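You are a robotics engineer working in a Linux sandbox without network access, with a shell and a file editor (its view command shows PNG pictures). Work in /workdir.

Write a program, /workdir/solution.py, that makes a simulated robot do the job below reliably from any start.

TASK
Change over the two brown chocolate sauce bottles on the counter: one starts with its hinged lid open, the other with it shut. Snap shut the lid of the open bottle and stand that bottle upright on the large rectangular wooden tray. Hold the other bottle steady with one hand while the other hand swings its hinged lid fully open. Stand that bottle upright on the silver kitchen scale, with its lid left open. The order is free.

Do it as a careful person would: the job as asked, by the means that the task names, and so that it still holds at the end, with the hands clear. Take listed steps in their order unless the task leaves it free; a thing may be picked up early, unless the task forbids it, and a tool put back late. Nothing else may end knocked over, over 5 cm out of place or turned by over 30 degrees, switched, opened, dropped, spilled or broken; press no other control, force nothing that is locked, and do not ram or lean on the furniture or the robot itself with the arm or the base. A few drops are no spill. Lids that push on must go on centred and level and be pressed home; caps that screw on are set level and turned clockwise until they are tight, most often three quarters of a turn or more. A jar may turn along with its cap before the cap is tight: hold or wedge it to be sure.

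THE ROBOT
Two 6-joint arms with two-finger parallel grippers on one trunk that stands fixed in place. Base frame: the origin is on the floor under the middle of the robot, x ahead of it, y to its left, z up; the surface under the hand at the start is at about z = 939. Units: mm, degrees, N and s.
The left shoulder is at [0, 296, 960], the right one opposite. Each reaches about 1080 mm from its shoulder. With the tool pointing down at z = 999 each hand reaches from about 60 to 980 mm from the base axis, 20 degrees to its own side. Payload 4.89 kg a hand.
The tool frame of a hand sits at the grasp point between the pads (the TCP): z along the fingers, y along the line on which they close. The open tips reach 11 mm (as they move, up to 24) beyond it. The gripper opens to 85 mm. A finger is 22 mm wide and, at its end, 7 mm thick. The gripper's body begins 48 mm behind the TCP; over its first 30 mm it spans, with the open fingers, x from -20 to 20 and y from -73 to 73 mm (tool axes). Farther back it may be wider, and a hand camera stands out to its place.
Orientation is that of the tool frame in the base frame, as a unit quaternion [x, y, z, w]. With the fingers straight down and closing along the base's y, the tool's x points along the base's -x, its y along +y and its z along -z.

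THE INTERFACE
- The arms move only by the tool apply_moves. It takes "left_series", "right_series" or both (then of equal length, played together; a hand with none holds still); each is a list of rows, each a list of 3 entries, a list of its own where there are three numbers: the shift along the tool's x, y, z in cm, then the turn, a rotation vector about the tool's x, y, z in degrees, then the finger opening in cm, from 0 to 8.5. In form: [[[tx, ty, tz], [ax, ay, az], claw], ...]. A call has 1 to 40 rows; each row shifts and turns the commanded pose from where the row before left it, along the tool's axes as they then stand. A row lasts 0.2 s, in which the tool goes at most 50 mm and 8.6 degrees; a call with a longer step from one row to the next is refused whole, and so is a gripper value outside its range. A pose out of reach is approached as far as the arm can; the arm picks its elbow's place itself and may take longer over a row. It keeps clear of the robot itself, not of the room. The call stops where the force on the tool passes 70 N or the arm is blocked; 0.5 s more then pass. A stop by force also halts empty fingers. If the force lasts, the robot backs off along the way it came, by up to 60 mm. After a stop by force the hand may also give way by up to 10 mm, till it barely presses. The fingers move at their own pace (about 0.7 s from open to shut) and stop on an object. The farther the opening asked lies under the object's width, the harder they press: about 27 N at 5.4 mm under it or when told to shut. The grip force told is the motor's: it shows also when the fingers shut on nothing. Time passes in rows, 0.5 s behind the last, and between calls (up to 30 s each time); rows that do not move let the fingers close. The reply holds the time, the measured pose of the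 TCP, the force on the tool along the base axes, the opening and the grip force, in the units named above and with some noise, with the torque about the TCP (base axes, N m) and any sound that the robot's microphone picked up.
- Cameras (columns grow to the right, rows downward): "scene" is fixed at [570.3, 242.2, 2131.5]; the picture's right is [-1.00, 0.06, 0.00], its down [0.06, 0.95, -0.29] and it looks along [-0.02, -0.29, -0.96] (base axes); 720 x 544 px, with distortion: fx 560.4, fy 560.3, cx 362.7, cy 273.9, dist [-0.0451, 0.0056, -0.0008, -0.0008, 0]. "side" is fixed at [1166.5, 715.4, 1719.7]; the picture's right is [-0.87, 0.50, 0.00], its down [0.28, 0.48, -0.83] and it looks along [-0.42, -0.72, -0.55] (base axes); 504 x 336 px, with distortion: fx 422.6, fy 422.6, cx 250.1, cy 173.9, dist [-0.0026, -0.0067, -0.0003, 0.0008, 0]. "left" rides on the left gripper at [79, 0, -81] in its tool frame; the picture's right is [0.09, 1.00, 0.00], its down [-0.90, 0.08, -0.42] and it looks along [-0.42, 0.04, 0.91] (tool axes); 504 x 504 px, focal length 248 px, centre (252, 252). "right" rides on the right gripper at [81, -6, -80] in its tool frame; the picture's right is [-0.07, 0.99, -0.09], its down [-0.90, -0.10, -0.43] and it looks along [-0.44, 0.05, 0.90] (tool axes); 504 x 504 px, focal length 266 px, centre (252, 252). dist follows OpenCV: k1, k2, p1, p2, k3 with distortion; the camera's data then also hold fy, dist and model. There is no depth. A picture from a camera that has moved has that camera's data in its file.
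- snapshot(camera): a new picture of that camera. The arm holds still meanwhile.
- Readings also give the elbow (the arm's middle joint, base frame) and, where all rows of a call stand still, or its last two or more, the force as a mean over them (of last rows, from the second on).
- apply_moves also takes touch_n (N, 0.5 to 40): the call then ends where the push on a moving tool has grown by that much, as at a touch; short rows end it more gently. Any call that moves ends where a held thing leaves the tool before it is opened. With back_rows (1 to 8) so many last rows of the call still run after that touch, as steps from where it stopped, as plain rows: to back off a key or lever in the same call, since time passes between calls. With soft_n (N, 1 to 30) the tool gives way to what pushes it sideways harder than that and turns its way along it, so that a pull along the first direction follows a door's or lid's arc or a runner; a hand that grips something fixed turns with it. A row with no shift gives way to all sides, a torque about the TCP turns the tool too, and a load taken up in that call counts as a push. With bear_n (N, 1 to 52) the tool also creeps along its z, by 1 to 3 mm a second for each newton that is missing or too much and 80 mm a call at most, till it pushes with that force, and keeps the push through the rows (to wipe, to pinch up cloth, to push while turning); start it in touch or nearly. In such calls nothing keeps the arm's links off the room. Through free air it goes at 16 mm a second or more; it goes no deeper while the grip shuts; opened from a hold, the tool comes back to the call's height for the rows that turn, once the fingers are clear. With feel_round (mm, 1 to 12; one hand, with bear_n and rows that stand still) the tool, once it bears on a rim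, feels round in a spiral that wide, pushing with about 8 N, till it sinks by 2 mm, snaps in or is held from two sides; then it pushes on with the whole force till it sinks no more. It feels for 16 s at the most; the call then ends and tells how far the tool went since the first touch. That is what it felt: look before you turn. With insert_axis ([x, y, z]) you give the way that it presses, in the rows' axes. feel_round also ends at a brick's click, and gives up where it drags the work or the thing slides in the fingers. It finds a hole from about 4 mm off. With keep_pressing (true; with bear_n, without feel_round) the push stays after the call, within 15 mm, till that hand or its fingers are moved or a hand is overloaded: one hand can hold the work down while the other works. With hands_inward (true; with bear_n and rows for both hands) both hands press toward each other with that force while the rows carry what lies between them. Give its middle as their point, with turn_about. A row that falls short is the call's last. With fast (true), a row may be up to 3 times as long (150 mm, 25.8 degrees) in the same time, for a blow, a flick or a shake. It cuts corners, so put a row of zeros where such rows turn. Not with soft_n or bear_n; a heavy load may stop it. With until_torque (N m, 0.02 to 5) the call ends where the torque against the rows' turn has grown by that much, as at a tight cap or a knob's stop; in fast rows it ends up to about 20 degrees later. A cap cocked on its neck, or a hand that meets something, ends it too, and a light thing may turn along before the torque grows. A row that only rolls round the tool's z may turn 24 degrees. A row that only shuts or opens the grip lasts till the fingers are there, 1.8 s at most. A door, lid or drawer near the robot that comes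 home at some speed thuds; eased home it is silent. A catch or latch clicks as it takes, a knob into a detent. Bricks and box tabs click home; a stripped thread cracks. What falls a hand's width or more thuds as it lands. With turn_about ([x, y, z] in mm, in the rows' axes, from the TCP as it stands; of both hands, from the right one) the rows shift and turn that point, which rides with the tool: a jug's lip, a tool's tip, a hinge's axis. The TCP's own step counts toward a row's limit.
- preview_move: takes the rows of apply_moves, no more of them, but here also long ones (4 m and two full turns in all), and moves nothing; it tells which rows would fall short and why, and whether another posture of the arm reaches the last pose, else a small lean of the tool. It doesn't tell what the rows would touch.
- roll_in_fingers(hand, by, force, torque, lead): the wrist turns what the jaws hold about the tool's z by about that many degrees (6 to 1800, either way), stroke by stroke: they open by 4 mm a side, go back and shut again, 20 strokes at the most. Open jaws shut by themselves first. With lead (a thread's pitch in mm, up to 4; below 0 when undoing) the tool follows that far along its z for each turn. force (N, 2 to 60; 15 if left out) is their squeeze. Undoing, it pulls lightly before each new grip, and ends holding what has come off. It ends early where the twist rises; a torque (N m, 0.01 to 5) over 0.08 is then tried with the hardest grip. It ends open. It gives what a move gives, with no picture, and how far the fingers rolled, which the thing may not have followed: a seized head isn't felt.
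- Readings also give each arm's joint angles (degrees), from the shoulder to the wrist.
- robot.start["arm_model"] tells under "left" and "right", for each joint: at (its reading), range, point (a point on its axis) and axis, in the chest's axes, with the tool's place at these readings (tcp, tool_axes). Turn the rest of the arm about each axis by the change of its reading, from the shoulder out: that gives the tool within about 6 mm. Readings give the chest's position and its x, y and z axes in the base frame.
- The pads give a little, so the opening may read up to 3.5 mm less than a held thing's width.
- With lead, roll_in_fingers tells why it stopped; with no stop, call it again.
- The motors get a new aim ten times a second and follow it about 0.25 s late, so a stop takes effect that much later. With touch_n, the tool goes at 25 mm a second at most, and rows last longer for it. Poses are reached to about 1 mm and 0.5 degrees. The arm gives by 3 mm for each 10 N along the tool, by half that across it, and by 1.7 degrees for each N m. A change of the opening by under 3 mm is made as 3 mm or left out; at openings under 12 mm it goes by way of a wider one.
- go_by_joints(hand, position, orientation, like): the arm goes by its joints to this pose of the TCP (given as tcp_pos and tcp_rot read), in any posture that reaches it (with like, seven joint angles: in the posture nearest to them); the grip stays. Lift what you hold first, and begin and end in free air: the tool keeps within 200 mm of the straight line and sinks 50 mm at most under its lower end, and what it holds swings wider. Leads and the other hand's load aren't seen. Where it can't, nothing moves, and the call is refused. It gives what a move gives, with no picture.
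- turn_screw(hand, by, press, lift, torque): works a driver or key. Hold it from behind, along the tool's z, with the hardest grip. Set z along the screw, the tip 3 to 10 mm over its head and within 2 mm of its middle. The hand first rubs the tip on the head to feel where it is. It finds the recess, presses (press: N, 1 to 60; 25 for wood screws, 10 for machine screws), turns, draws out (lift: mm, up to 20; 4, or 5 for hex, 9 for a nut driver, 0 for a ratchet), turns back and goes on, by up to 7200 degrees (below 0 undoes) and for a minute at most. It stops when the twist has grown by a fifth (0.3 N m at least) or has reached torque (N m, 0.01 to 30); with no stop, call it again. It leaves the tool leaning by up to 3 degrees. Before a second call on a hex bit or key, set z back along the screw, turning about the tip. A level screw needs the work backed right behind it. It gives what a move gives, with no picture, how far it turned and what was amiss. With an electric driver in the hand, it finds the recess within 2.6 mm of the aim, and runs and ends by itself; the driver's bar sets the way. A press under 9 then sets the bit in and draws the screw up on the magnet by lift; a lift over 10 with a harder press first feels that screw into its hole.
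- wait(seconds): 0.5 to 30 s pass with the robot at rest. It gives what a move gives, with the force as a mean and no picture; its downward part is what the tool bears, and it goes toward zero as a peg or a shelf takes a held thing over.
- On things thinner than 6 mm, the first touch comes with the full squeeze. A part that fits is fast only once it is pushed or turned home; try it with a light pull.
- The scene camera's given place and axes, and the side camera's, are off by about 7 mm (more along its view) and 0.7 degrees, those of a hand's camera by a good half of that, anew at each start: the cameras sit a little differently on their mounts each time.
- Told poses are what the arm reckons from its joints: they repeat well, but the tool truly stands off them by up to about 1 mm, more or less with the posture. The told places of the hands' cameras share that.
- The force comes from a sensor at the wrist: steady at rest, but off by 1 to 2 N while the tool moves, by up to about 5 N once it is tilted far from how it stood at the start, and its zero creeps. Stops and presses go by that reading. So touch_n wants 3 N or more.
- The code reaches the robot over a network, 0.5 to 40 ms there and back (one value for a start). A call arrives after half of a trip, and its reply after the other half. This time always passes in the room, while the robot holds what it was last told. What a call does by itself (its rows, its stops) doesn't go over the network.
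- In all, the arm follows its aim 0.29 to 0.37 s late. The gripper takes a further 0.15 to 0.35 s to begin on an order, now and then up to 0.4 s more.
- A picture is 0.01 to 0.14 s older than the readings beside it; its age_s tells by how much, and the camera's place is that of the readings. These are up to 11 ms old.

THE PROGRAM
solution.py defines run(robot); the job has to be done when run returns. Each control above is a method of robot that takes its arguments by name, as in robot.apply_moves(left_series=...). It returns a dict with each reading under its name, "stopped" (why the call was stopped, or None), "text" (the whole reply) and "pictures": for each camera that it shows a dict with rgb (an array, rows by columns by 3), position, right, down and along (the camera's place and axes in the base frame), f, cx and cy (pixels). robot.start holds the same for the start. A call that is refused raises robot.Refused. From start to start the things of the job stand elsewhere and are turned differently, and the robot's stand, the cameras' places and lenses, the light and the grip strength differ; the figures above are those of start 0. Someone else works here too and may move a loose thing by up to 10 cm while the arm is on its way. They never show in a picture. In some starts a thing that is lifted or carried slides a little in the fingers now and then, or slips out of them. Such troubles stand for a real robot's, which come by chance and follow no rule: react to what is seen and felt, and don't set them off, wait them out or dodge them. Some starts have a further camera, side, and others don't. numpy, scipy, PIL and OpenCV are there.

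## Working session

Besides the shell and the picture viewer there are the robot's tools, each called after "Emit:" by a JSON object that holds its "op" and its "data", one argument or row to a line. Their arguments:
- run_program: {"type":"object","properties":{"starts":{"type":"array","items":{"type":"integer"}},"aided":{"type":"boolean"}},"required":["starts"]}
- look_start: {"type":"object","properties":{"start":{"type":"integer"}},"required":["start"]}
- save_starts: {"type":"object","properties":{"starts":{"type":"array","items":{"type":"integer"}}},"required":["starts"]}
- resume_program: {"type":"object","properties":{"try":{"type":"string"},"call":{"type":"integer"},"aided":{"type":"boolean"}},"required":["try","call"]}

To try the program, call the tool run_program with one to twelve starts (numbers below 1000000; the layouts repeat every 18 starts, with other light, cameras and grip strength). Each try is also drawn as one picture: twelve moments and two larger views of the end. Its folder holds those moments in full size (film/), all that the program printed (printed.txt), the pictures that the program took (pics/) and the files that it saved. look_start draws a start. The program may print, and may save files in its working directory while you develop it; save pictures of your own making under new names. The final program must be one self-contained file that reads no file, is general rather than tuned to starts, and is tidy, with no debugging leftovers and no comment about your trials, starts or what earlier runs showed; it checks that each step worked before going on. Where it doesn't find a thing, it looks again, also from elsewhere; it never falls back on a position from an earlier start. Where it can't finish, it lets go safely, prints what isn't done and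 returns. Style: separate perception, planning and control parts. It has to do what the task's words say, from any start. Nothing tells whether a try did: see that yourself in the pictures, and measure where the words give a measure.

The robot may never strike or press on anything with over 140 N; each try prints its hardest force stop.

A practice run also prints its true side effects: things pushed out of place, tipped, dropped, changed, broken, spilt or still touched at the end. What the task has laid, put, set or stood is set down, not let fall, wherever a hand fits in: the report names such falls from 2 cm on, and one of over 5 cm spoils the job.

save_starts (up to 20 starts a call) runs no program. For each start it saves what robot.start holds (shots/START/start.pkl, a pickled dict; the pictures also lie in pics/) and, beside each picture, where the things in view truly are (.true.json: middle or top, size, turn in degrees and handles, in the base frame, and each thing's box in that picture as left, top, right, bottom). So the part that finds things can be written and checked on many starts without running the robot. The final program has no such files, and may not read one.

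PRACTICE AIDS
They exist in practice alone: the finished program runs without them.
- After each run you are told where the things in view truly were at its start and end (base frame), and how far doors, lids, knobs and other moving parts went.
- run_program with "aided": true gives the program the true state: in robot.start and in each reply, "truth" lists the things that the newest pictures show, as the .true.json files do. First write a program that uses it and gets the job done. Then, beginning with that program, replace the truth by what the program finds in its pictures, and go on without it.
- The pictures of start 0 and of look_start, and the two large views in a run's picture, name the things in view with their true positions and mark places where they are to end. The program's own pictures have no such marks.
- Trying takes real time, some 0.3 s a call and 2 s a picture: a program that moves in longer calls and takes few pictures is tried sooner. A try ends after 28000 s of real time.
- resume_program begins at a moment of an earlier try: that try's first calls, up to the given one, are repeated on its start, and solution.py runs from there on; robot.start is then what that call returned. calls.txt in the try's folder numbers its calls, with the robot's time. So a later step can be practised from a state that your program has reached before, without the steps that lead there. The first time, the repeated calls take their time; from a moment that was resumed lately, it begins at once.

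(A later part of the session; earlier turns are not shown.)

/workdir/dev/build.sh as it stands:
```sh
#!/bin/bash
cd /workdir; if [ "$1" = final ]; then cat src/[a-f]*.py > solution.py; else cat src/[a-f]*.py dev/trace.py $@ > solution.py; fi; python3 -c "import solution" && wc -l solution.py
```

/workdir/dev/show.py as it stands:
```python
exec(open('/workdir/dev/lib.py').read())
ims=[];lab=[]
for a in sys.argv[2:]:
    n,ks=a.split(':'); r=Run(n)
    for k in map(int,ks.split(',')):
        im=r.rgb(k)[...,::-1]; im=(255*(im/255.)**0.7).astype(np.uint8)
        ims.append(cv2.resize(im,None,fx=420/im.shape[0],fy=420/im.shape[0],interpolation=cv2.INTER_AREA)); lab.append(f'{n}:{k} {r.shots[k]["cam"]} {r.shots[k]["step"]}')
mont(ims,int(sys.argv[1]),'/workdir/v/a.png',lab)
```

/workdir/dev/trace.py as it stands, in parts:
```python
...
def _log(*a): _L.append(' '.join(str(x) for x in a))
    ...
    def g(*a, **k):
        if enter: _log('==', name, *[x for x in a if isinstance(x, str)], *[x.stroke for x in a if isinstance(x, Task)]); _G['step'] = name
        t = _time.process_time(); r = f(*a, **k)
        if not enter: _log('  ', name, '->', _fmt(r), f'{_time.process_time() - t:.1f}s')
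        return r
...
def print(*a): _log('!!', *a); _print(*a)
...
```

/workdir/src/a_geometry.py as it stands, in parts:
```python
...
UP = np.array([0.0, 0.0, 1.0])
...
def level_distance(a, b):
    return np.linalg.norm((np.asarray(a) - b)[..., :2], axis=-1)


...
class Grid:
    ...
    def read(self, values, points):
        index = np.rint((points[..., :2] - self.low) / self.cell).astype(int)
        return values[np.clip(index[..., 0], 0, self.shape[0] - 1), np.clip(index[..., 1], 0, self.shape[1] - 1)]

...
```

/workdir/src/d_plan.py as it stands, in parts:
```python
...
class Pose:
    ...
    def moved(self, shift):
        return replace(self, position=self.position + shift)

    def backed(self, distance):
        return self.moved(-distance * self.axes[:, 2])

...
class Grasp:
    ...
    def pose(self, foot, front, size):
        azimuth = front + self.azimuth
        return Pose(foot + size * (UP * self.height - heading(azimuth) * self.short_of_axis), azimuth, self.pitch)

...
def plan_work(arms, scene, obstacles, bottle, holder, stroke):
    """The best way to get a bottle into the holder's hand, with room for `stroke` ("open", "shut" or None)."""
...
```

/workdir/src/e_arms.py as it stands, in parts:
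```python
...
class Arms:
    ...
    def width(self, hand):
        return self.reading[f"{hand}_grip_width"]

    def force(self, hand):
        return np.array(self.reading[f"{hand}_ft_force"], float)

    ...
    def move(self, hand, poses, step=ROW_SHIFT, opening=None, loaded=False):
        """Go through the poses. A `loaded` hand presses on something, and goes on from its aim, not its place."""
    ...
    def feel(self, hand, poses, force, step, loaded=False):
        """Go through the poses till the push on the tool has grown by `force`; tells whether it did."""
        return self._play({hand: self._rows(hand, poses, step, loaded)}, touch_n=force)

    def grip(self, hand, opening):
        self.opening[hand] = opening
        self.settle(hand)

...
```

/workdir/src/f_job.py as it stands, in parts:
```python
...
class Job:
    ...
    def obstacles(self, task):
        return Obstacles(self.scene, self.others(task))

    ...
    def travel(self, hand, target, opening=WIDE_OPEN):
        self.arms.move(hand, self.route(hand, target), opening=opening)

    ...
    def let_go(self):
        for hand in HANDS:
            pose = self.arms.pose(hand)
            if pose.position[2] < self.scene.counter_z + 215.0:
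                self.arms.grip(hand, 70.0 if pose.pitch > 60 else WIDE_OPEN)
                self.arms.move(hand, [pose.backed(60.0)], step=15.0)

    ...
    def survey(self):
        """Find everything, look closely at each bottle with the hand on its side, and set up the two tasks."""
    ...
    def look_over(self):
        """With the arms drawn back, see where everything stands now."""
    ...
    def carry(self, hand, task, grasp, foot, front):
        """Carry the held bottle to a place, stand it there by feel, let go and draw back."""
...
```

```bash
cd /workdir && rm v/a.png; python3 dev/show.py 4 9_3:10,8 9_4:10,9 9_8:10,9 9_9:10 9_2:10; sed -n '/swing_open/,$p' runs/009_start0/log.txt | sed -n '/deliver/,/locate/p' | cut -c1-170;  sed -n '/swing_open/,$p' runs/009_start3/log.txt | sed -n '/deliver/,/locate/p' | cut -c1-170
```

```text
== deliver left open
   plan_setdown -> [left, [691.  232.1 958.6], -20.00] 0.0s
== carry left open
   carry_height -> 972.60 0.0s
   #90 t208.3 l [592.1, -14, 1062.2] F[-2.1, -1.6, -4.8] w45.6 g26.8 
   #91 t210.8 l [678.4, 236, 1065.6] F[-2.8, -4.3, 1.7] w46.4 g26.7 
   #92 t211.9 l [678.4, 236.4, 1066] F[-2.4, -3.9, -0.8] w46.0 g26.8 stopped in row 3 (left hand): TOUCH
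   #93 t214.2 l [678.6, 236.6, 1066] F[-2.4, -0.6, -0.7] w85.2 g0.0 
   #94 t216.1 l [626.3, 253.8, 1115.5] F[-2, -0.2, -1.3] w85.2 g0.1 
== advance open
== look_over
   #95 t219.0 l [329.6, 328.2, 1271.7] F[-0.2, -0.1, -0.3] w85.2 g0.2 
   #95 t219.0 r [330, -330.5, 1270.9] F[-0.5, 0.2, -0.3] w84.8 g0.0 
   #96 snap22 scene [([909, -150, 1031], 19, 0, -0.0), ([724, 262, 980], -7, 90, 14.3)]
   find_tray -> R([ 910. -151.] 165 460)[('tray', [913, -154], 165.0)] 1.6s
   find_scale -> R([673. 287.] 93 224)[(' pan', [705, 320], -86.0)] 2.6s
   spot_bottles -> [B([ 904.  -148.   952.6] f-76 l2 s0.991 ERR[-5.   2.   4.1] top3.5 yaw-5 tilt0 truelid-0.0), B([723.  292.  958.6] f-77 l140 s0.991 ERR[-1.  30.  61.1
== locate open
== deliver left open
   plan_setdown -> [left, [715.  241.4 959.9], -20.00] 0.0s
== carry left open
   carry_height -> 973.91 0.0s
   #98 t207.6 l [567, -5.1, 1062.7] F[-2, -0.6, -0.6] w45.3 g25.2 
   #99 t210.8 l [704.4, 244.8, 1067] F[-2.3, -5.8, 4.3] w54.0 g23.7 
!! Looking again, because the left hand doesn't hold the bottle as it should.
== let_go
   #100 t213.7 l [704.9, 244.4, 1068.6] F[-1, -0.8, 0.2] w85.2 g0.0 
   #101 t215.1 l [662.2, 259.6, 1101.3] F[-0.5, -0.5, -0.4] w85.2 g0.1 
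== advance open
== look_over
   #102 t218.3 l [329.6, 330.3, 1272.1] F[0.3, -0.2, -0.1] w85.2 g0.1 
   #102 t218.3 r [329.8, -330.4, 1272.2] F[0.1, 0.4, -1.1] w85.2 g0.1 
   #103 snap33 scene [([634, -228, 1024], 45, 0, 150.0), ([720, 257, 982], -9, 89, 50.0)]
   find_tray -> R([1075. -226.] 4 451)[('tray', [1067, -226], 4.0)] 1.5s
   find_scale -> R([ 973. -517.] 85 211)[(' pan', [723, 313], -91.0)] 2.5s
   spot_bottles -> [B([ 626.  -228.   941.9] f-68 l119 s0.980 ERR[-8.   0.  -0.5] top-2.0 yaw-23 tilt0 truelid150.0), B([703.  155.  941.9] f134 l75 s0.980 ERR[ -17.  -10
== locate open
```

View /workdir/v/a.png

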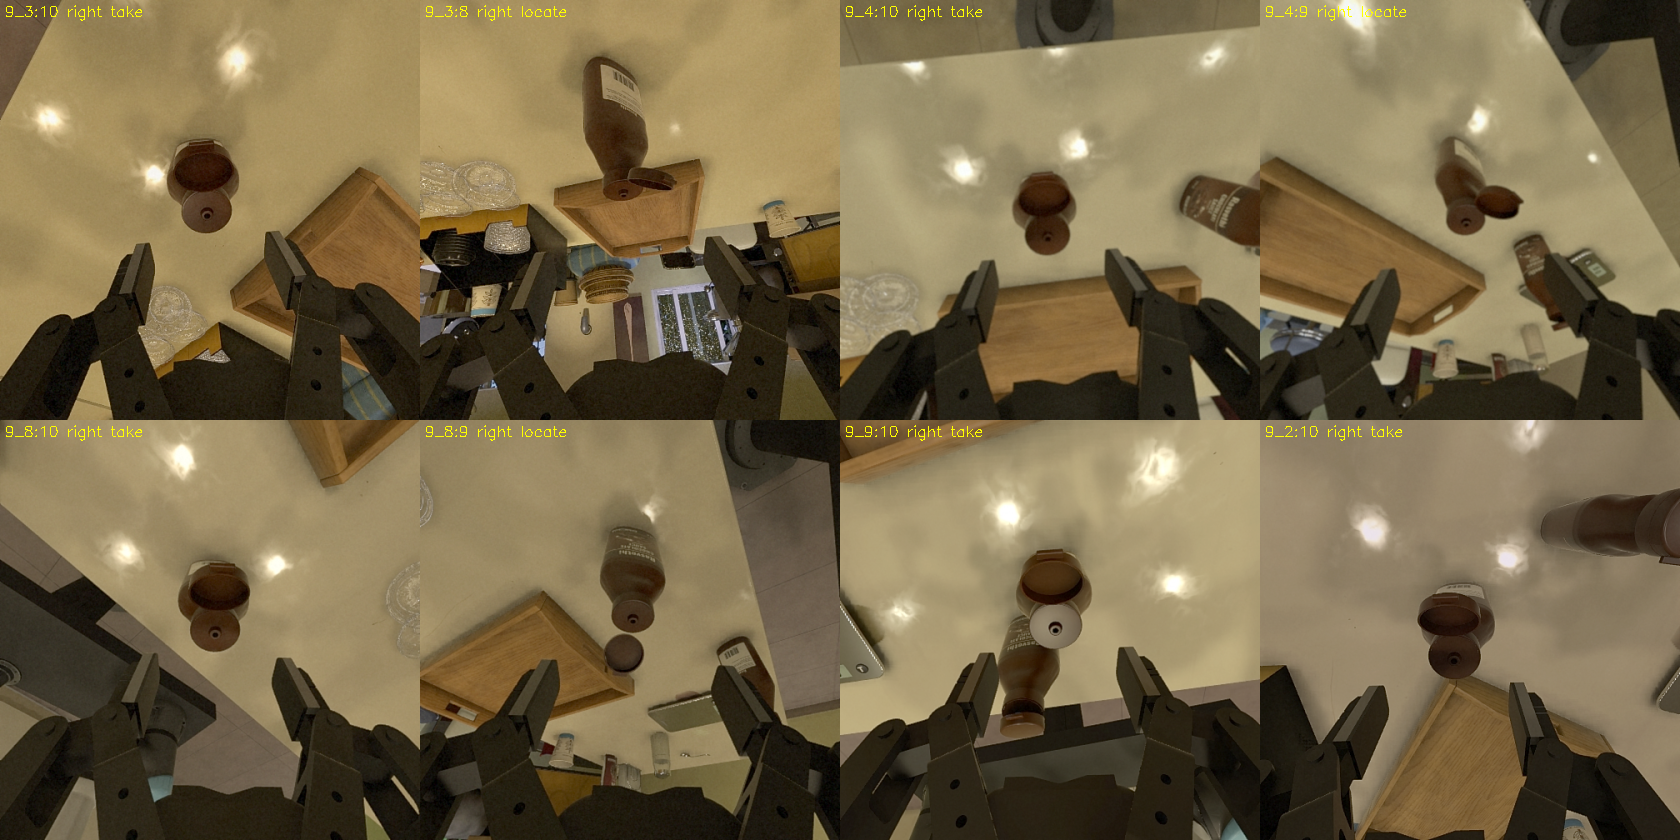

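```bash
cd /workdir && cat > dev/carries.py <<'E'
import sys,glob,re
for a in sys.argv[1:]:
  for d in sorted(glob.glob(f'/workdir/runs/{a}')):
    L=open(d+'/log.txt').read().split('\n'); print('-----',d[-12:])
    for i,l in enumerate(L):
        if l.startswith('== carry'):
            j=i+1
            while not (L[j].startswith('==') and 'let_go' not in L[j]): j+=1
            k=j
            while k<len(L) and ' snap' not in L[k]: k+=1
            print(l); print('\n'.join(re.sub(r' t[\d.]+ [lr]| g[\d.]+','',x)[:120] for x in L[i+2:j-1]+L[k:k+1]))
E
python3 dev/carries.py 009_start[023589]
```

```text
----- s/009_start0
== carry right shut
   #28 [569, -197.7, 1125.2] F[-0.1, -0.1, -3.8] w37.6 
   #29 [555.6, -180.9, 1125] F[-0.7, -0.2, -3.3] w37.6 
   #30 [554.8, -179.7, 1110.1] F[0.1, -0.1, -2.4] w37.6 stopped in row 7 (right hand): TOUCH
   #31 [554.9, -179.7, 1110.1] F[0.2, -0.4, 0.3] w66.8 
   #34 snap11 right [([554, -179, 1022], 44, 0, 143.5), ([603, -9, 1022], 121, 0, 18.0)]
== carry right shut
   #46 [548, -187.1, 1106.5] F[0.3, 0.6, -3.5] w45.6 
   #47 [898.3, -155.3, 1108.5] F[-0.2, 1.4, -3.3] w45.6 
   #48 [899.4, -154.8, 1039.9] F[0.4, 1.4, -1.4] w45.6 stopped in row 24 (right hand): TOUCH
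   #49 [899, -154.8, 1039.8] F[-0.2, 0.9, 0.6] w85.2 
   #52 snap13 scene [([909, -150, 1031], 19, 0, -0.0), ([603, -9, 1022], 121, 0, 18.0)]
== carry left open
   #69 [601.9, -9.9, 1125.6] F[-0.2, 0.3, 1.4] w37.9 
   #70 [599.1, -15.1, 1125.8] F[-1.2, -0.7, 4.4] w37.9 
   #71 [599.1, -14.6, 1125.9] F[-1.2, 0.2, 2.4] w37.9 stopped in row 3 (left hand): TOUCH
   #72 [599.8, -15.8, 1125.7] F[-0.1, 0, -0.1] w66.0 
   #75 snap20 left [([909, -150, 1031], 19, 0, -0.0), ([598, -20, 1022], -45, 0, 13.9)]
== carry left open
   #90 [592.1, -14, 1062.2] F[-2.1, -1.6, -4.8] w45.6 
   #91 [678.4, 236, 1065.6] F[-2.8, -4.3, 1.7] w46.4 
   #92 [678.4, 236.4, 1066] F[-2.4, -3.9, -0.8] w46.0 stopped in row 3 (left hand): TOUCH
   #93 [678.6, 236.6, 1066] F[-2.4, -0.6, -0.7] w85.2 
   #96 snap22 scene [([909, -150, 1031], 19, 0, -0.0), ([724, 262, 980], -7, 90, 14.3)]
----- s/009_start2
== carry right shut
   #37 [696.4, -303.3, 1132.9] F[0.3, 0.1, -2.9] w37.7 
   #38 [599.5, -390.3, 1132.1] F[0.1, -0.1, -3.1] w37.7 
   #39 [600.7, -390.1, 1119.7] F[0.2, -0.1, -2.1] w37.7 stopped in row 7 (right hand): TOUCH
   #40 [600.8, -390.1, 1119.7] F[0.1, 0.1, 0.9] w67.0 
   #43 snap15 right [([600, -391, 1030], 46, 0, 141.3), ([567, -208, 1030], 104, 0, -0.0)]
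== carry right shut
   #55 [594.1, -398, 1115.5] F[-0.6, 1.1, -4.2] w45.5 
   #56 [1039.5, -157.7, 1116.6] F[-0.8, 0.1, -4.3] w45.5 
   #57 [1040.7, -158.5, 1047.7] F[-0.1, -0.2, -1.2] w45.5 stopped in row 24 (right hand): TOUCH
   #58 [1040.7, -158.5, 1047.7] F[0, -0.2, 0.1] w85.1 
   #61 snap17 scene [([1050, -155, 1039], 21, 0, -0.0), ([567, -208, 1030], 104, 0, -0.0)]
== carry right open
   #78 [572.7, -207.1, 1135.1] F[-0.3, 0.5, -3.3] w37.7 
   #79 [570, -194.8, 1134.5] F[0.5, 0.4, -3] w37.7 
   #80 [570.1, -194.6, 1121.1] F[0, 0.7, -1.3] w37.7 stopped in row 7 (right hand): TOUCH
   #81 [570.1, -194.6, 1121.2] F[0, 0.5, 0.5] w65.9 
   #82 [569.8, -194.7, 1175.9] F[0, 0.1, 0.2] w65.9 
   #83 [330.1, 330.1, 1278.7] F[0.7, 0.2, -0.4] w85.1 
   #85 snap24 left [([1050, -155, 1039], 21, 0, -0.0), ([555, -172, 1030], -45, 0, -0.0)]
== carry right open
   #99 [556.9, -170.4, 1133.4] F[0.4, 0.9, -0.3] w37.7 
   #100 [555.2, -165.6, 1133.1] F[-0.8, 0.3, 0.4] w37.7 
   #101 [555.1, -165.7, 1133.1] F[-0.2, 0.8, 0.8] w37.7 stopped in row 3 (right hand): TOUCH
   #102 [555.1, -165.6, 1133.1] F[0, 0.8, 0.4] w65.9 
   #103 [555.1, -165.7, 1188.2] F[1, 0.6, 0.2] w65.9 
   #104 [330.3, 330.1, 1278.4] F[0.1, 0.3, -0.3] w85.1 
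   #106 snap29 left [([1050, -155, 1039], 21, 0, -0.0), ([557, -164, 1030], 129, 0, 0.0)]
== carry left open
   #123 [548.4, -155.1, 1071.7] F[0.4, 0.3, -3] w46.2 
   #124 [647.9, 135.8, 1072.1] F[0, -0.3, -3.2] w45.5 
   #125 [647.9, 135.7, 1057.4] F[0, 0.4, -1.5] w45.5 stopped in row 8 (left hand): TOUCH
   #126 [647.9, 135.7, 1057.3] F[0.4, 0.2, 1.2] w84.7 
   #129 snap31 scene [([1050, -155, 1039], 21, 0, -0.0), ([660, 129, 1048], 152, 0, -0.0)]
== carry left open
   #139 [658, 127.6, 1151.1] F[0.5, 0.8, -3.9] w37.7 
   #140 [629.6, 314.6, 1152] F[0.2, -0.1, 0.4] w0.0 stopped in row 25 (left hand): the held thing left the tool; the com
!! Looking again, because the left arm was stopped in row 25 (left hand): the held thing left the tool; the commanded po
== let_go
   #141 [629.6, 314.6, 1152] F[0.8, 0.1, 0.1] w70.3 
   #144 snap35 scene [([1050, -155, 1039], 21, 0, -0.0), ([623, 314, 1030], -42, 0, -0.0)]
== carry left open
   #154 [625.6, 316.4, 1132.7] F[0.6, 0.2, -4.1] w37.7 
   #155 [630.3, 314.6, 1133.5] F[0, 0.5, -3.5] w37.7 
   #156 [630.2, 314.8, 1119.1] F[0.1, 0.4, -1.2] w37.7 stopped in row 7 (left hand): TOUCH
   #157 [630.3, 314.8, 1119.1] F[0, -0.1, 0.9] w65.5 
   #160 snap39 left [([1050, -155, 1039], 21, 0, -0.0), ([632, 317, 1030], 133, 0, -0.0)]Traceback (most recent call last):
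  File "/workdir/dev/carries.py", line 8, in <module>
    while not (L[j].startswith('==') and 'let_go' not in L[j]): j+=1
               ~^^^
IndexError: list index out of range
```

```bash
cd /workdir && sed -i "s/L=open(d+'\/log.txt').read().split('\\\\n')/L=open(d+'\/log.txt').read().split('\\\\n')+['==']/" dev/carries.py; python3 dev/carries.py 009_start[3589]; grep -n "study\|find_near" runs/009_start2/log.txt | cut -c1-150 | head -14
```

```text
----- s/009_start3
== carry left open
   #64 [507.5, -23.4, 1126.9] F[0.4, -0.2, -3.9] w37.5 
   #65 [570.5, -29.1, 1129.7] F[-0.8, 0.8, 2.1] w37.5 
   #66 [570.8, -29, 1129.8] F[-0.5, 1.2, -1.4] w37.5 stopped in row 3 (left hand): TOUCH
   #67 [570.8, -29.5, 1129.7] F[0, 0, -0.2] w66.3 
   #70 snap27 left [([634, -228, 1024], 45, 0, 150.0), ([578, -14, 1024], -38, 0, 28.9)]
== carry left open
   #98 [567, -5.1, 1062.7] F[-2, -0.6, -0.6] w45.3 
   #99 [704.4, 244.8, 1067] F[-2.3, -5.8, 4.3] w54.0 
!! Looking again, because the left hand doesn't hold the bottle as it should.
== let_go
   #100 [704.9, 244.4, 1068.6] F[-1, -0.8, 0.2] w85.2 
   #103 snap33 scene [([634, -228, 1024], 45, 0, 150.0), ([720, 257, 982], -9, 89, 50.0)]
----- s/009_start5
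== carry right shut
   #28 [543.8, -248.4, 1125.4] F[0.1, -0.1, -3.5] w37.6 
   #29 [554.6, -269.4, 1125.9] F[0.3, 0.1, -0.4] w38.4 
   #30 [555.4, -268.9, 1135] F[0.3, -0.2, 11.9] w0.0 stopped in row 1 (right hand): TOUCH
   #31 [555.5, -268.8, 1135.2] F[0.4, 0.1, 0] w66.4 
   #34 snap11 right [([533, -294, 1022], 40, 0, 139.1), ([572, -136, 1022], 106, 0, -0.0)]
== carry right shut
   #56 [526.6, -302.2, 1106.7] F[-0.3, 0.4, -3.1] w45.6 
   #57 [927.4, -168.9, 1107.3] F[-0.6, 0.1, -2.5] w45.6 
   #58 [926.1, -170.6, 1039.9] F[-0.1, 0.6, 0.8] w45.6 
!! Looking again, because nothing was felt under the bottle.
== let_go
   #59 [925.9, -170.6, 1039] F[-0.5, 0.2, 1] w85.2 
   #62 snap17 scene [([934, -163, 1031], 41, 0, -0.0), ([572, -136, 1022], 106, 0, -0.0)]
== carry right open
   #84 [571, -136.9, 1124.8] F[0.5, -0.2, -3.6] w37.6 
   #85 [570.2, -134.8, 1125.1] F[0.6, 0.2, -3.4] w37.6 
   #86 [570, -135.4, 1111.6] F[0.4, 0.1, -2.5] w37.6 stopped in row 7 (right hand): TOUCH
   #87 [570, -135.4, 1111.6] F[0.2, 0.1, 0.2] w66.0 
   #88 [569.8, -134.6, 1166.4] F[0.1, 0.1, -0.1] w66.0 
   #89 [329.8, 330.1, 1270.4] F[-0.8, 0.9, 0.4] w85.2 
   #91 snap27 left [([934, -163, 1031], 41, 0, -0.0), ([569, -136, 1022], -44, 0, -0.0)]
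== carry left open
   #108 [561.5, -128.6, 1062.6] F[-0.3, -2.4, -4.8] w45.6 
   #109 [641.2, 204.6, 1064.1] F[0.1, -1.5, -3.9] w45.6 
   #110 [641, 205.5, 1048.7] F[0.5, -0.9, -4.3] w45.6 stopped in row 8 (left hand): TOUCH
   #111 [641, 205.5, 1048.7] F[-0.1, -1.4, -0.7] w85.2 
   #114 snap29 scene [([934, -163, 1031], 41, 0, -0.0), ([650, 201, 1040], -19, 0, 150.0)]
----- s/009_start8
== carry left open
   #64 [465.2, 94.8, 1132.3] F[-0.2, 0, -4.2] w37.5 
   #65 [524.2, 30.5, 1133.2] F[-0.4, 0.3, -3.9] w37.5 
   #66 [524.4, 30.4, 1119.7] F[-0.1, 0, -2] w37.5 stopped in row 7 (left hand): TOUCH
   #67 [524.3, 30.4, 1119.7] F[-0.1, -0.1, 0.1] w66.7 
   #70 snap27 left [([509, -204, 1030], -50, 0, 145.5), ([524, 29, 1030], -43, 0, 22.0)]
== carry left open
   #87 [517.5, 37, 1070.2] F[1.6, 0.2, -2.9] w45.5 
   #88 [666.8, 308.5, 1069.8] F[2.4, -0.9, -2.5] w45.5 
   #89 [668.1, 308.2, 1056.5] F[2.5, -0.3, -1.1] w45.5 stopped in row 7 (left hand): TOUCH
   #90 [668.1, 308.3, 1056.5] F[2.3, -0.4, 1.4] w85.1 
   #93 snap29 scene [([509, -204, 1030], -50, 0, 145.5), ([678, 306, 1048], -8, 0, 150.0)]
== carry left open
   #103 [665.9, 307.9, 1069.7] F[2.2, -0.4, -2.6] w45.5 
   #104 [535, 322.1, 1070.7] F[2.9, -0.2, -2.2] w45.5 
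   #105 [535.6, 321.3, 1050.5] F[2, -0.3, -2.1] w45.5 
!! Looking again, because nothing was felt under the bottle.
== let_go
   #106 [535.2, 321.3, 1051] F[0.9, -0.2, 3.5] w85.1 
   #109 snap33 scene [([509, -204, 1030], -50, 0, 145.5), ([500, 327, 1030], -20, 0, 112.8)]
== carry left open
   #119 [499.5, 329, 1131.2] F[0, 0.1, -3.9] w37.5 
   #120 [480.2, 329.4, 1132.4] F[0.6, 0.1, -3.9] w37.5 
   #121 [480.1, 330.3, 1117.8] F[0.3, 0.1, -2.9] w37.5 stopped in row 7 (left hand): TOUCH
   #122 [480.1, 330.3, 1117.8] F[0, 0, 0.1] w66.5 
   #125 snap37 left [([509, -204, 1030], -50, 0, 145.5), ([479, 330, 1030], -45, 0, 112.8)]
== carry left open
   #142 [470.5, 337.9, 1069.7] F[2, 0.4, -2.9] w45.5 
   #143 [670.4, 309.7, 1069] F[1.9, -0.4, -2.4] w45.5 
   #144 [671.2, 308.7, 1056.4] F[2.6, -0.2, -1.2] w45.5 stopped in row 7 (left hand): TOUCH
   #145 [671.2, 308.7, 1056.4] F[2.4, -0.1, 1.5] w84.9 
   #148 snap39 scene [([509, -204, 1030], -50, 0, 145.5), ([683, 306, 1048], -10, 0, 150.0)]
== carry left open
   #158 [671.4, 308.8, 1069.6] F[2.3, 0.1, -2.6] w45.5 
   #159 [538.1, 319.7, 1069.5] F[3, -0.2, -2.6] w45.5 
   #160 [538.5, 321.6, 1050.6] F[2.4, -0.2, -1.7] w45.5 
!! Looking again, because nothing was felt under the bottle.
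== let_go
   #161 [538.5, 320.8, 1051.2] F[1.2, 0.1, 3.6] w84.9 
   #162 [495, 329.3, 1089.6] F[3, 0.1, 0.7] w84.9 
   #163 [329.3, 330.6, 1278.2] F[0.2, 0.3, 0] w84.9 
   #163 [329.8, -329.5, 1278] F[0.4, 0.5, -0.2] w85.1 
!! Not done: shut a bottle's lid and stand it on the tray.
!! Not done: open a bottle's lid and stand it on the scale.
----- s/009_start9
== carry right open
   #64 [666.7, -105, 1125.5] F[1, 0.2, -3.6] w37.7 
   #65 [644.8, -75.2, 1125.3] F[-0.7, 0.7, -3.2] w37.7 
   #66 [644.8, -74.8, 1110.4] F[1, -0.4, -1.3] w37.7 stopped in row 7 (right hand): TOUCH
   #67 [645, -74.8, 1109.4] F[0.8, 0.3, -2.2] w66.4 
   #68 [645, -74.9, 1165.3] F[0.2, 0.3, 0.4] w66.8 
   #69 [329.9, 330.2, 1269.8] F[0.1, 0.2, 0.1] w85.3 
   #71 snap27 left [([743, -156, 1020], -102, 0, 150.0), ([676, -104, 1020], -40, 0, 64.0)]
== carry left open
   #99 [666.3, -95.2, 1061.3] F[0.3, -1, -4.8] w45.6 
   #100 [774.8, 220.2, 1060.8] F[-0.1, -1.3, -3.6] w45.6 
   #101 [776.2, 219.8, 1046.6] F[-0.1, -1, -2.6] w45.6 stopped in row 7 (left hand): TOUCH
   #102 [776.2, 219.8, 1046.5] F[0.2, -0.6, -0.1] w84.8 
   #105 snap33 scene [([743, -156, 1020], -102, 0, 150.0), ([788, 215, 1038], -20, 0, 150.0)]
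== carry left open
   #115 [776.8, 220.3, 1061.8] F[0, -1.1, -3.7] w45.6 
   #116 [626.4, 242.8, 1060.6] F[0.4, -0.5, -3.5] w45.6 
   #117 [625.5, 242.8, 1041.2] F[-0.1, -1, -3.2] w45.6 
!! Looking again, because nothing was felt under the bottle.
== let_go
   #118 [625, 243.2, 1041.8] F[-1.8, -0.2, 1.7] w84.8 
   #121 snap37 scene [([743, -156, 1020], -102, 0, 150.0), ([608, 246, 1020], -20, 0, 119.6)]
== carry left open
   #145 [595.8, 252, 1061.2] F[-0.5, -1.4, -4] w45.6 
   #146 [776.4, 219.9, 1061.2] F[-0.8, -0.9, -4.2] w45.6 
   #147 [775.5, 220.5, 1046] F[-0.4, -1.4, -2.3] w45.6 stopped in row 7 (left hand): TOUCH
   #148 [775.5, 220.5, 1046] F[-0.6, -1.3, 0.1] w84.8 
   #149 [723, 239.3, 1096] F[0.2, -0.5, -0.3] w84.8 
   #150 [330.3, 329.4, 1271.6] F[0.4, 0.1, -0.5] w84.8 
   #150 [330.2, -329.4, 1269.6] F[-0.5, 0.7, 1] w85.3 
!! Not done: shut a bottle's lid and stand it on the tray.
!! Not done: open a bottle's lid and stand it on the scale.
14:   study -> B([ 567.  -208.6  947.4] f15 l-1 s1.002 ERR[-0.  -0.6  0.8] top1.0 yaw1 tilt0 truelid-0.0) 0.4s
23:   study -> B([ 696.  -302.7  949.9] f23 l139 s0.992 ERR[ 0.  -0.7  2.4] top1.9 yaw-0 tilt0 truelid141.3) 0.3s
39:   find_near -> B([ 696.4 -302.1  949.8] f22 l140 s0.992 ERR[ 0.4 -0.1  2.4] top1.8 yaw-1 tilt0 truelid141.3) 0.3s
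47:   find_near -> B([ 697.  -302.6  950. ] f6 l124 s0.992 ERR[ 1.  -0.6  2.6] top2.0 yaw-17 tilt0 truelid141.3) 0.1s
63:   find_near -> B([ 696.5 -302.2  949.9] f23 l140 s0.992 ERR[ 0.5 -0.2  2.5] top1.9 yaw-0 tilt0 truelid141.3) 0.3s
71:   find_near -> B([ 696.2 -302.7  950.6] f23 l138 s0.992 ERR[ 0.2 -0.7  3.2] top2.6 yaw-0 tilt0 truelid141.3) 0.1s
84:   find_near -> B([ 602.5 -389.9  948.5] f-48 l139 s0.992 ERR[2.5 1.1 1.1] top0.6 yaw-4 tilt0 truelid141.3) 0.2s
96:   find_near -> B([ 599.5 -391.3  949.3] f-43 l1 s0.992 ERR[-1.5  0.7  1.8] top0.3 yaw2 tilt0 truelid-0.0) 0.2s
120:   find_near -> B([1050.2 -154.5  959.1] f-72 l-0 s0.992 ERR[0.2 0.5 2.6] top2.1 yaw-3 tilt0 truelid-0.0) 0.2s
136:   find_near -> B([ 567.1 -208.   948.8] f14 l-2 s1.002 ERR[ 0.1 -0.   2.2] top2.5 yaw-0 tilt0 truelid-0.0) 0.3s
144:   find_near -> B([ 573.  -207.   948.8] f12 l137 s1.002 ERR[6.  1.  2.2] top2.4 yaw-2 tilt0 truelid-0.0) 0.1s
159:   find_near -> B([ 558.2 -175.5  948.2] f-139 l-0 s1.002 ERR[ 3.2 -3.5  1.5] top1.8 yaw-4 tilt0 truelid-0.0) 0.2s
177:   find_near -> B([ 555.9 -171.5  950.2] f50 l-1 s0.992 ERR[0.9 0.5 2.8] top2.3 yaw-175 tilt0 truelid-0.0) 0.3s
185:   find_near -> B([ 556.8 -170.8  950.2] f53 l-4 s0.992 ERR[1.8 1.2 2.7] top2.2 yaw-172 tilt0 truelid-0.0) 0.1s
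```

```bash
cd /workdir && cat > dev/x1.py <<'E'

def _x(robot):
    job = Job(robot); job.survey(); job.look_over()
    task = job.tasks[0]; arms = job.arms
    plan = plan_work(job.models, job.scene, job.obstacles(task), task.bottle, 'right', None)
    def tb(tag):
        T = robot.snapshot(camera='scene')['truth']
        b = min([t for t in T if t['name'] == 'chocolate sauce bottle'], key=lambda t: level_distance(t['centre'], arms.pose('right').position))
        _log('@@', tag, 't', arms.reading['time'], 'rel', b['centre'] - arms.pose('right').position, 'foot', round(b['foot_top_z'][0] - job.scene.counter_z), 'tilt', b['tilt'], 'w', arms.width('right'), 'F', arms.force('right'), 'T', arms.reading['right_torque'], arms.reading['stopped'], 'truth' in arms.reading)
        return b
    if plan.mover:
        p = plan.grasp.pose(task.bottle.foot, task.bottle.front, 1.0)
        job.travel(plan.mover, p.backed(55), 66); arms.move(plan.mover, [p], 14); arms.grip(plan.mover, 0)
        try: job.carry(plan.mover, task, plan.grasp, plan.foot, plan.front)
        except Trouble: job.let_go()
    for rep in range(5):
        b = tb('before')
        if b['tilt'] > 5: break
        foot = np.array(b['centre']) - UP * 83.2
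        p = plan.hold.pose(foot, b['yaw'] - 90, 1.0)
        job.travel('right', p.backed(75)); arms.move('right', [p], 14); arms.grip('right', 0); tb('gripped')
        try:
            arms.move('right', [p.moved(UP * 60)], 15); tb('lifted')
            for i in range(6):
                arms.move('right', [p.moved(UP * 60 + [0, -50 * (1 - i % 2), 0])], 10); tb('moved')
            arms.feel('right', [p.moved(UP * -6)], 5, 3); tb('down')
        except Trouble as t: tb('trouble')
        job.let_go()
_run = _x
E
dev/build.sh dev/x1.py
```

```text
1412 solution.py
```

Emit:
{"op": "run_program", "data": {
  "starts": [0,2,3,5],
  "aided": true
}}

```text
start 0: the program ran to its end; ended at 193 s after 141 calls; force stops 0; side effects: none; picture: runs/010_start0/film.png
truly, at the start (base frame, mm): second chocolate sauce bottle flip lid middle [561.0, -233.0, 1115.0], turned to 143.4 degrees (shut 0.0, open 150.0); chocolate sauce bottle middle [569.0, -197.0, 1022.0], turned 169.0 degrees; wooden tray middle [913.0, -154.0, 970.0], turned 165.0 degrees; chocolate sauce bottle middle [603.0, -9.0, 1022.0], turned 121.0 degrees; chocolate sauce bottle flip lid middle [602.0, -10.0, 1116.0], turned to 18.0 degrees (shut 0.0, open 150.0); kitchen scale pan top [688.0, 233.0, 957.0], turned -93.0 degrees; kitchen scale tare button middle [582.0, 183.0, 958.0], slid to -0.0 (shut 0.0, open 2.0); kitchen scale middle [670.0, 234.0, 948.0], turned -93.0 degrees
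truly, at the end (base frame, mm): second chocolate sauce bottle flip lid middle [540.0, -176.0, 1124.0], turned to 108.5 degrees (shut 0.0, open 150.0); chocolate sauce bottle middle [550.0, -202.0, 1022.0], turned 21.0 degrees; wooden tray middle [913.0, -154.0, 970.0], turned 165.0 degrees; chocolate sauce bottle middle [603.0, -9.0, 1022.0], turned 121.0 degrees; chocolate sauce bottle flip lid middle [602.0, -10.0, 1116.0], turned to 18.0 degrees (shut 0.0, open 150.0); kitchen scale pan top [688.0, 233.0, 957.0], turned -93.0 degrees; clear lid middle [740.0, -510.0, 964.0], turned -40.0 degrees; kitchen scale tare button middle [582.0, 183.0, 958.0], slid to -0.0 (shut 0.0, open 2.0)
truly, parts that move: second chocolate sauce bottle flip lid turns from 0 (shut) to 150 (open) degrees: 143.4 at the start, 108.4 to 143.5 on the way, 108.5 at the end; chocolate sauce bottle flip lid turns from 0 (shut) to 150 (open) degrees: 18 at the start, 18 to 18 on the way, 18 at the end; kitchen scale tare button slides from 0 (shut) to 2 (open) mm: -0 at the start, -0 to -0 on the way, -0 at the end

start 2: the program ran to its end; ended at 197 s after 141 calls; force stops 0; side effects: none; picture: runs/010_start2/film.png
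truly, at the start (base frame, mm): second chocolate sauce bottle flip lid middle [663.0, -316.0, 1124.0], turned to 141.3 degrees (shut 0.0, open 150.0); chocolate sauce bottle middle [696.0, -302.0, 1030.0], turned 113.0 degrees; wooden tray middle [1052.0, -156.0, 978.0], turned -8.0 degrees; chocolate sauce bottle middle [567.0, -208.0, 1030.0], turned 104.0 degrees; chocolate sauce bottle flip lid middle [567.0, -208.0, 1118.0], turned to -0.0 degrees (shut 0.0, open 150.0); kitchen scale pan top [655.0, 126.0, 965.0], turned -84.0 degrees; kitchen scale tare button middle [557.0, 61.0, 966.0], slid to -0.0 (shut 0.0, open 2.0); kitchen scale middle [637.0, 124.0, 956.0], turned -84.0 degrees
truly, at the end (base frame, mm): second chocolate sauce bottle flip lid middle [665.0, -293.0, 1124.0], turned to 141.7 degrees (shut 0.0, open 150.0); chocolate sauce bottle middle [692.0, -318.0, 1030.0], turned 47.0 degrees; wooden tray middle [1052.0, -156.0, 978.0], turned -8.0 degrees; chocolate sauce bottle middle [567.0, -208.0, 1030.0], turned 104.0 degrees; chocolate sauce bottle flip lid middle [567.0, -208.0, 1118.0], turned to -0.0 degrees (shut 0.0, open 150.0); kitchen scale pan top [655.0, 126.0, 965.0], turned -84.0 degrees; clear lid middle [799.0, -613.0, 970.0], turned -60.0 degrees; clear lid middle [881.0, -618.0, 957.0], turned -74.0 degrees; clear lid middle [803.0, -675.0, 957.0], turned -14.0 degrees; clear lid middle [972.0, -565.0, 1020.0], turned -168.0 degrees; clear lid middle [972.0, -565.0, 1015.0], turned -134.0 degrees; clear lid middle [972.0, -566.0, 1009.0], turned 147.0 degrees; clear lid middle [972.0, -566.0, 1004.0], turned 46.0 degrees; clear lid middle [972.0, -566.0, 998.0], turned -33.0 degrees; clear lid middle [972.0, -567.0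, 993.0], turned 91.0 degrees; clear lid middle [972.0, -567.0, 987.0], turned -123.0 degrees
truly, parts that move: second chocolate sauce bottle flip lid turns from 0 (shut) to 150 (open) degrees: 141.3 at the start, 141.3 to 141.7 on the way, 141.7 at the end; chocolate sauce bottle flip lid turns from 0 (shut) to 150 (open) degrees: -0 at the start, -0 to -0 on the way, -0 at the end; kitchen scale tare button slides from 0 (shut) to 2 (open) mm: -0 at the start, -0 to -0 on the way, -0 at the end; top counter chest drawer slides from 0 (shut) to 475 (open) mm: 0 at the start, 0 to 0 on the way, 0 at the end

start 3: the program ran to its end; ended at 174 s after 133 calls; force stops 0; side effects: none; picture: runs/010_start3/film.png
truly, at the start (base frame, mm): second chocolate sauce bottle flip lid middle [607.0, -202.0, 1115.0], turned to 150.0 degrees (shut 0.0, open 150.0); chocolate sauce bottle middle [634.0, -228.0, 1024.0], turned 45.0 degrees; wooden tray middle [1067.0, -226.0, 971.0], turned 4.0 degrees; chocolate sauce bottle middle [509.0, -23.0, 1024.0], turned 42.0 degrees; chocolate sauce bottle flip lid middle [506.0, -21.0, 1120.0], turned to 27.4 degrees (shut 0.0, open 150.0); kitchen scale pan top [706.0, 246.0, 958.0], turned -92.0 degrees; kitchen scale tare button middle [600.0, 195.0, 960.0], slid to -0.0 (shut 0.0, open 2.0)
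truly, at the end (base frame, mm): second chocolate sauce bottle flip lid middle [630.0, -235.0, 1127.0], turned to 89.5 degrees (shut 0.0, open 150.0); chocolate sauce bottle middle [639.0, -256.0, 1024.0], turned 24.0 degrees; wooden tray middle [1067.0, -226.0, 971.0], turned 4.0 degrees; chocolate sauce bottle middle [509.0, -23.0, 1024.0], turned 42.0 degrees; chocolate sauce bottle flip lid middle [506.0, -21.0, 1120.0], turned to 27.4 degrees (shut 0.0, open 150.0); kitchen scale pan top [706.0, 246.0, 958.0], turned -92.0 degrees; clear lid middle [767.0, -489.0, 963.0], turned -14.0 degrees; clear lid middle [745.0, -567.0, 950.0], turned -22.0 degrees; clear lid middle [830.0, -516.0, 950.0], turned -98.0 degrees; clear lid middle [753.0, -644.0, 963.0], turned -98.0 degrees; kitchen scale tare button middle [600.0, 195.0, 960.0], slid to -0.0 (shut 0.0, open 2.0); clear lid middle [827.0, -624.0, 950.0], turned -41.0 degrees
truly, parts that move: second chocolate sauce bottle flip lid turns from 0 (shut) to 150 (open) degrees: 150 at the start, 89.4 to 150 on the way, 89.5 at the end; chocolate sauce bottle flip lid turns from 0 (shut) to 150 (open) degrees: 27.4 at the start, 27.4 to 27.4 on the way, 27.4 at the end; kitchen scale tare button slides from 0 (shut) to 2 (open) mm: -0 at the start, -0 to -0 on the way, -0 at the end; top counter chest drawer slides from 0 (shut) to 475 (open) mm: 0 at the start, 0 to 0 on the way, 0 at the end

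start 5: the program ran to its end; ended at 191 s after 141 calls; force stops 0; side effects: none; picture: runs/010_start5/film.png
truly, at the start (base frame, mm): second chocolate sauce bottle flip lid middle [511.0, -263.0, 1116.0], turned to 138.9 degrees (shut 0.0, open 150.0); chocolate sauce bottle middle [543.0, -248.0, 1022.0], turned 115.0 degrees; wooden tray middle [930.0, -174.0, 969.0], turned 87.0 degrees; chocolate sauce bottle middle [572.0, -136.0, 1022.0], turned 106.0 degrees; chocolate sauce bottle flip lid middle [573.0, -136.0, 1109.0], turned to -0.0 degrees (shut 0.0, open 150.0); kitchen scale pan top [651.0, 199.0, 956.0], turned -87.0 degrees; kitchen scale tare button middle [551.0, 139.0, 958.0], slid to -0.0 (shut 0.0, open 2.0)
truly, at the end (base frame, mm): second chocolate sauce bottle flip lid middle [545.0, -242.0, 1122.0], turned to 113.6 degrees (shut 0.0, open 150.0); chocolate sauce bottle middle [532.0, -269.0, 1022.0], turned -26.0 degrees; wooden tray middle [930.0, -174.0, 969.0], turned 87.0 degrees; chocolate sauce bottle middle [572.0, -136.0, 1022.0], turned 106.0 degrees; chocolate sauce bottle flip lid middle [573.0, -136.0, 1109.0], turned to -0.0 degrees (shut 0.0, open 150.0); kitchen scale pan top [651.0, 199.0, 956.0], turned -87.0 degrees; clear lid middle [776.0, -531.0, 962.0], turned -32.0 degrees; kitchen scale tare button middle [551.0, 139.0, 958.0], slid to -0.0 (shut 0.0, open 2.0); clear lid middle [764.0, -607.0, 948.0], turned -17.0 degrees; clear lid middle [846.0, -551.0, 948.0], turned -85.0 degrees
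truly, parts that move: second chocolate sauce bottle flip lid turns from 0 (shut) to 150 (open) degrees: 138.9 at the start, 113.6 to 139.3 on the way, 113.6 at the end; chocolate sauce bottle flip lid turns from 0 (shut) to 150 (open) degrees: -0 at the start, -0 to -0 on the way, -0 at the end; kitchen scale tare button slides from 0 (shut) to 2 (open) mm: -0 at the start, -0 to -0 on the way, -0 at the end
```

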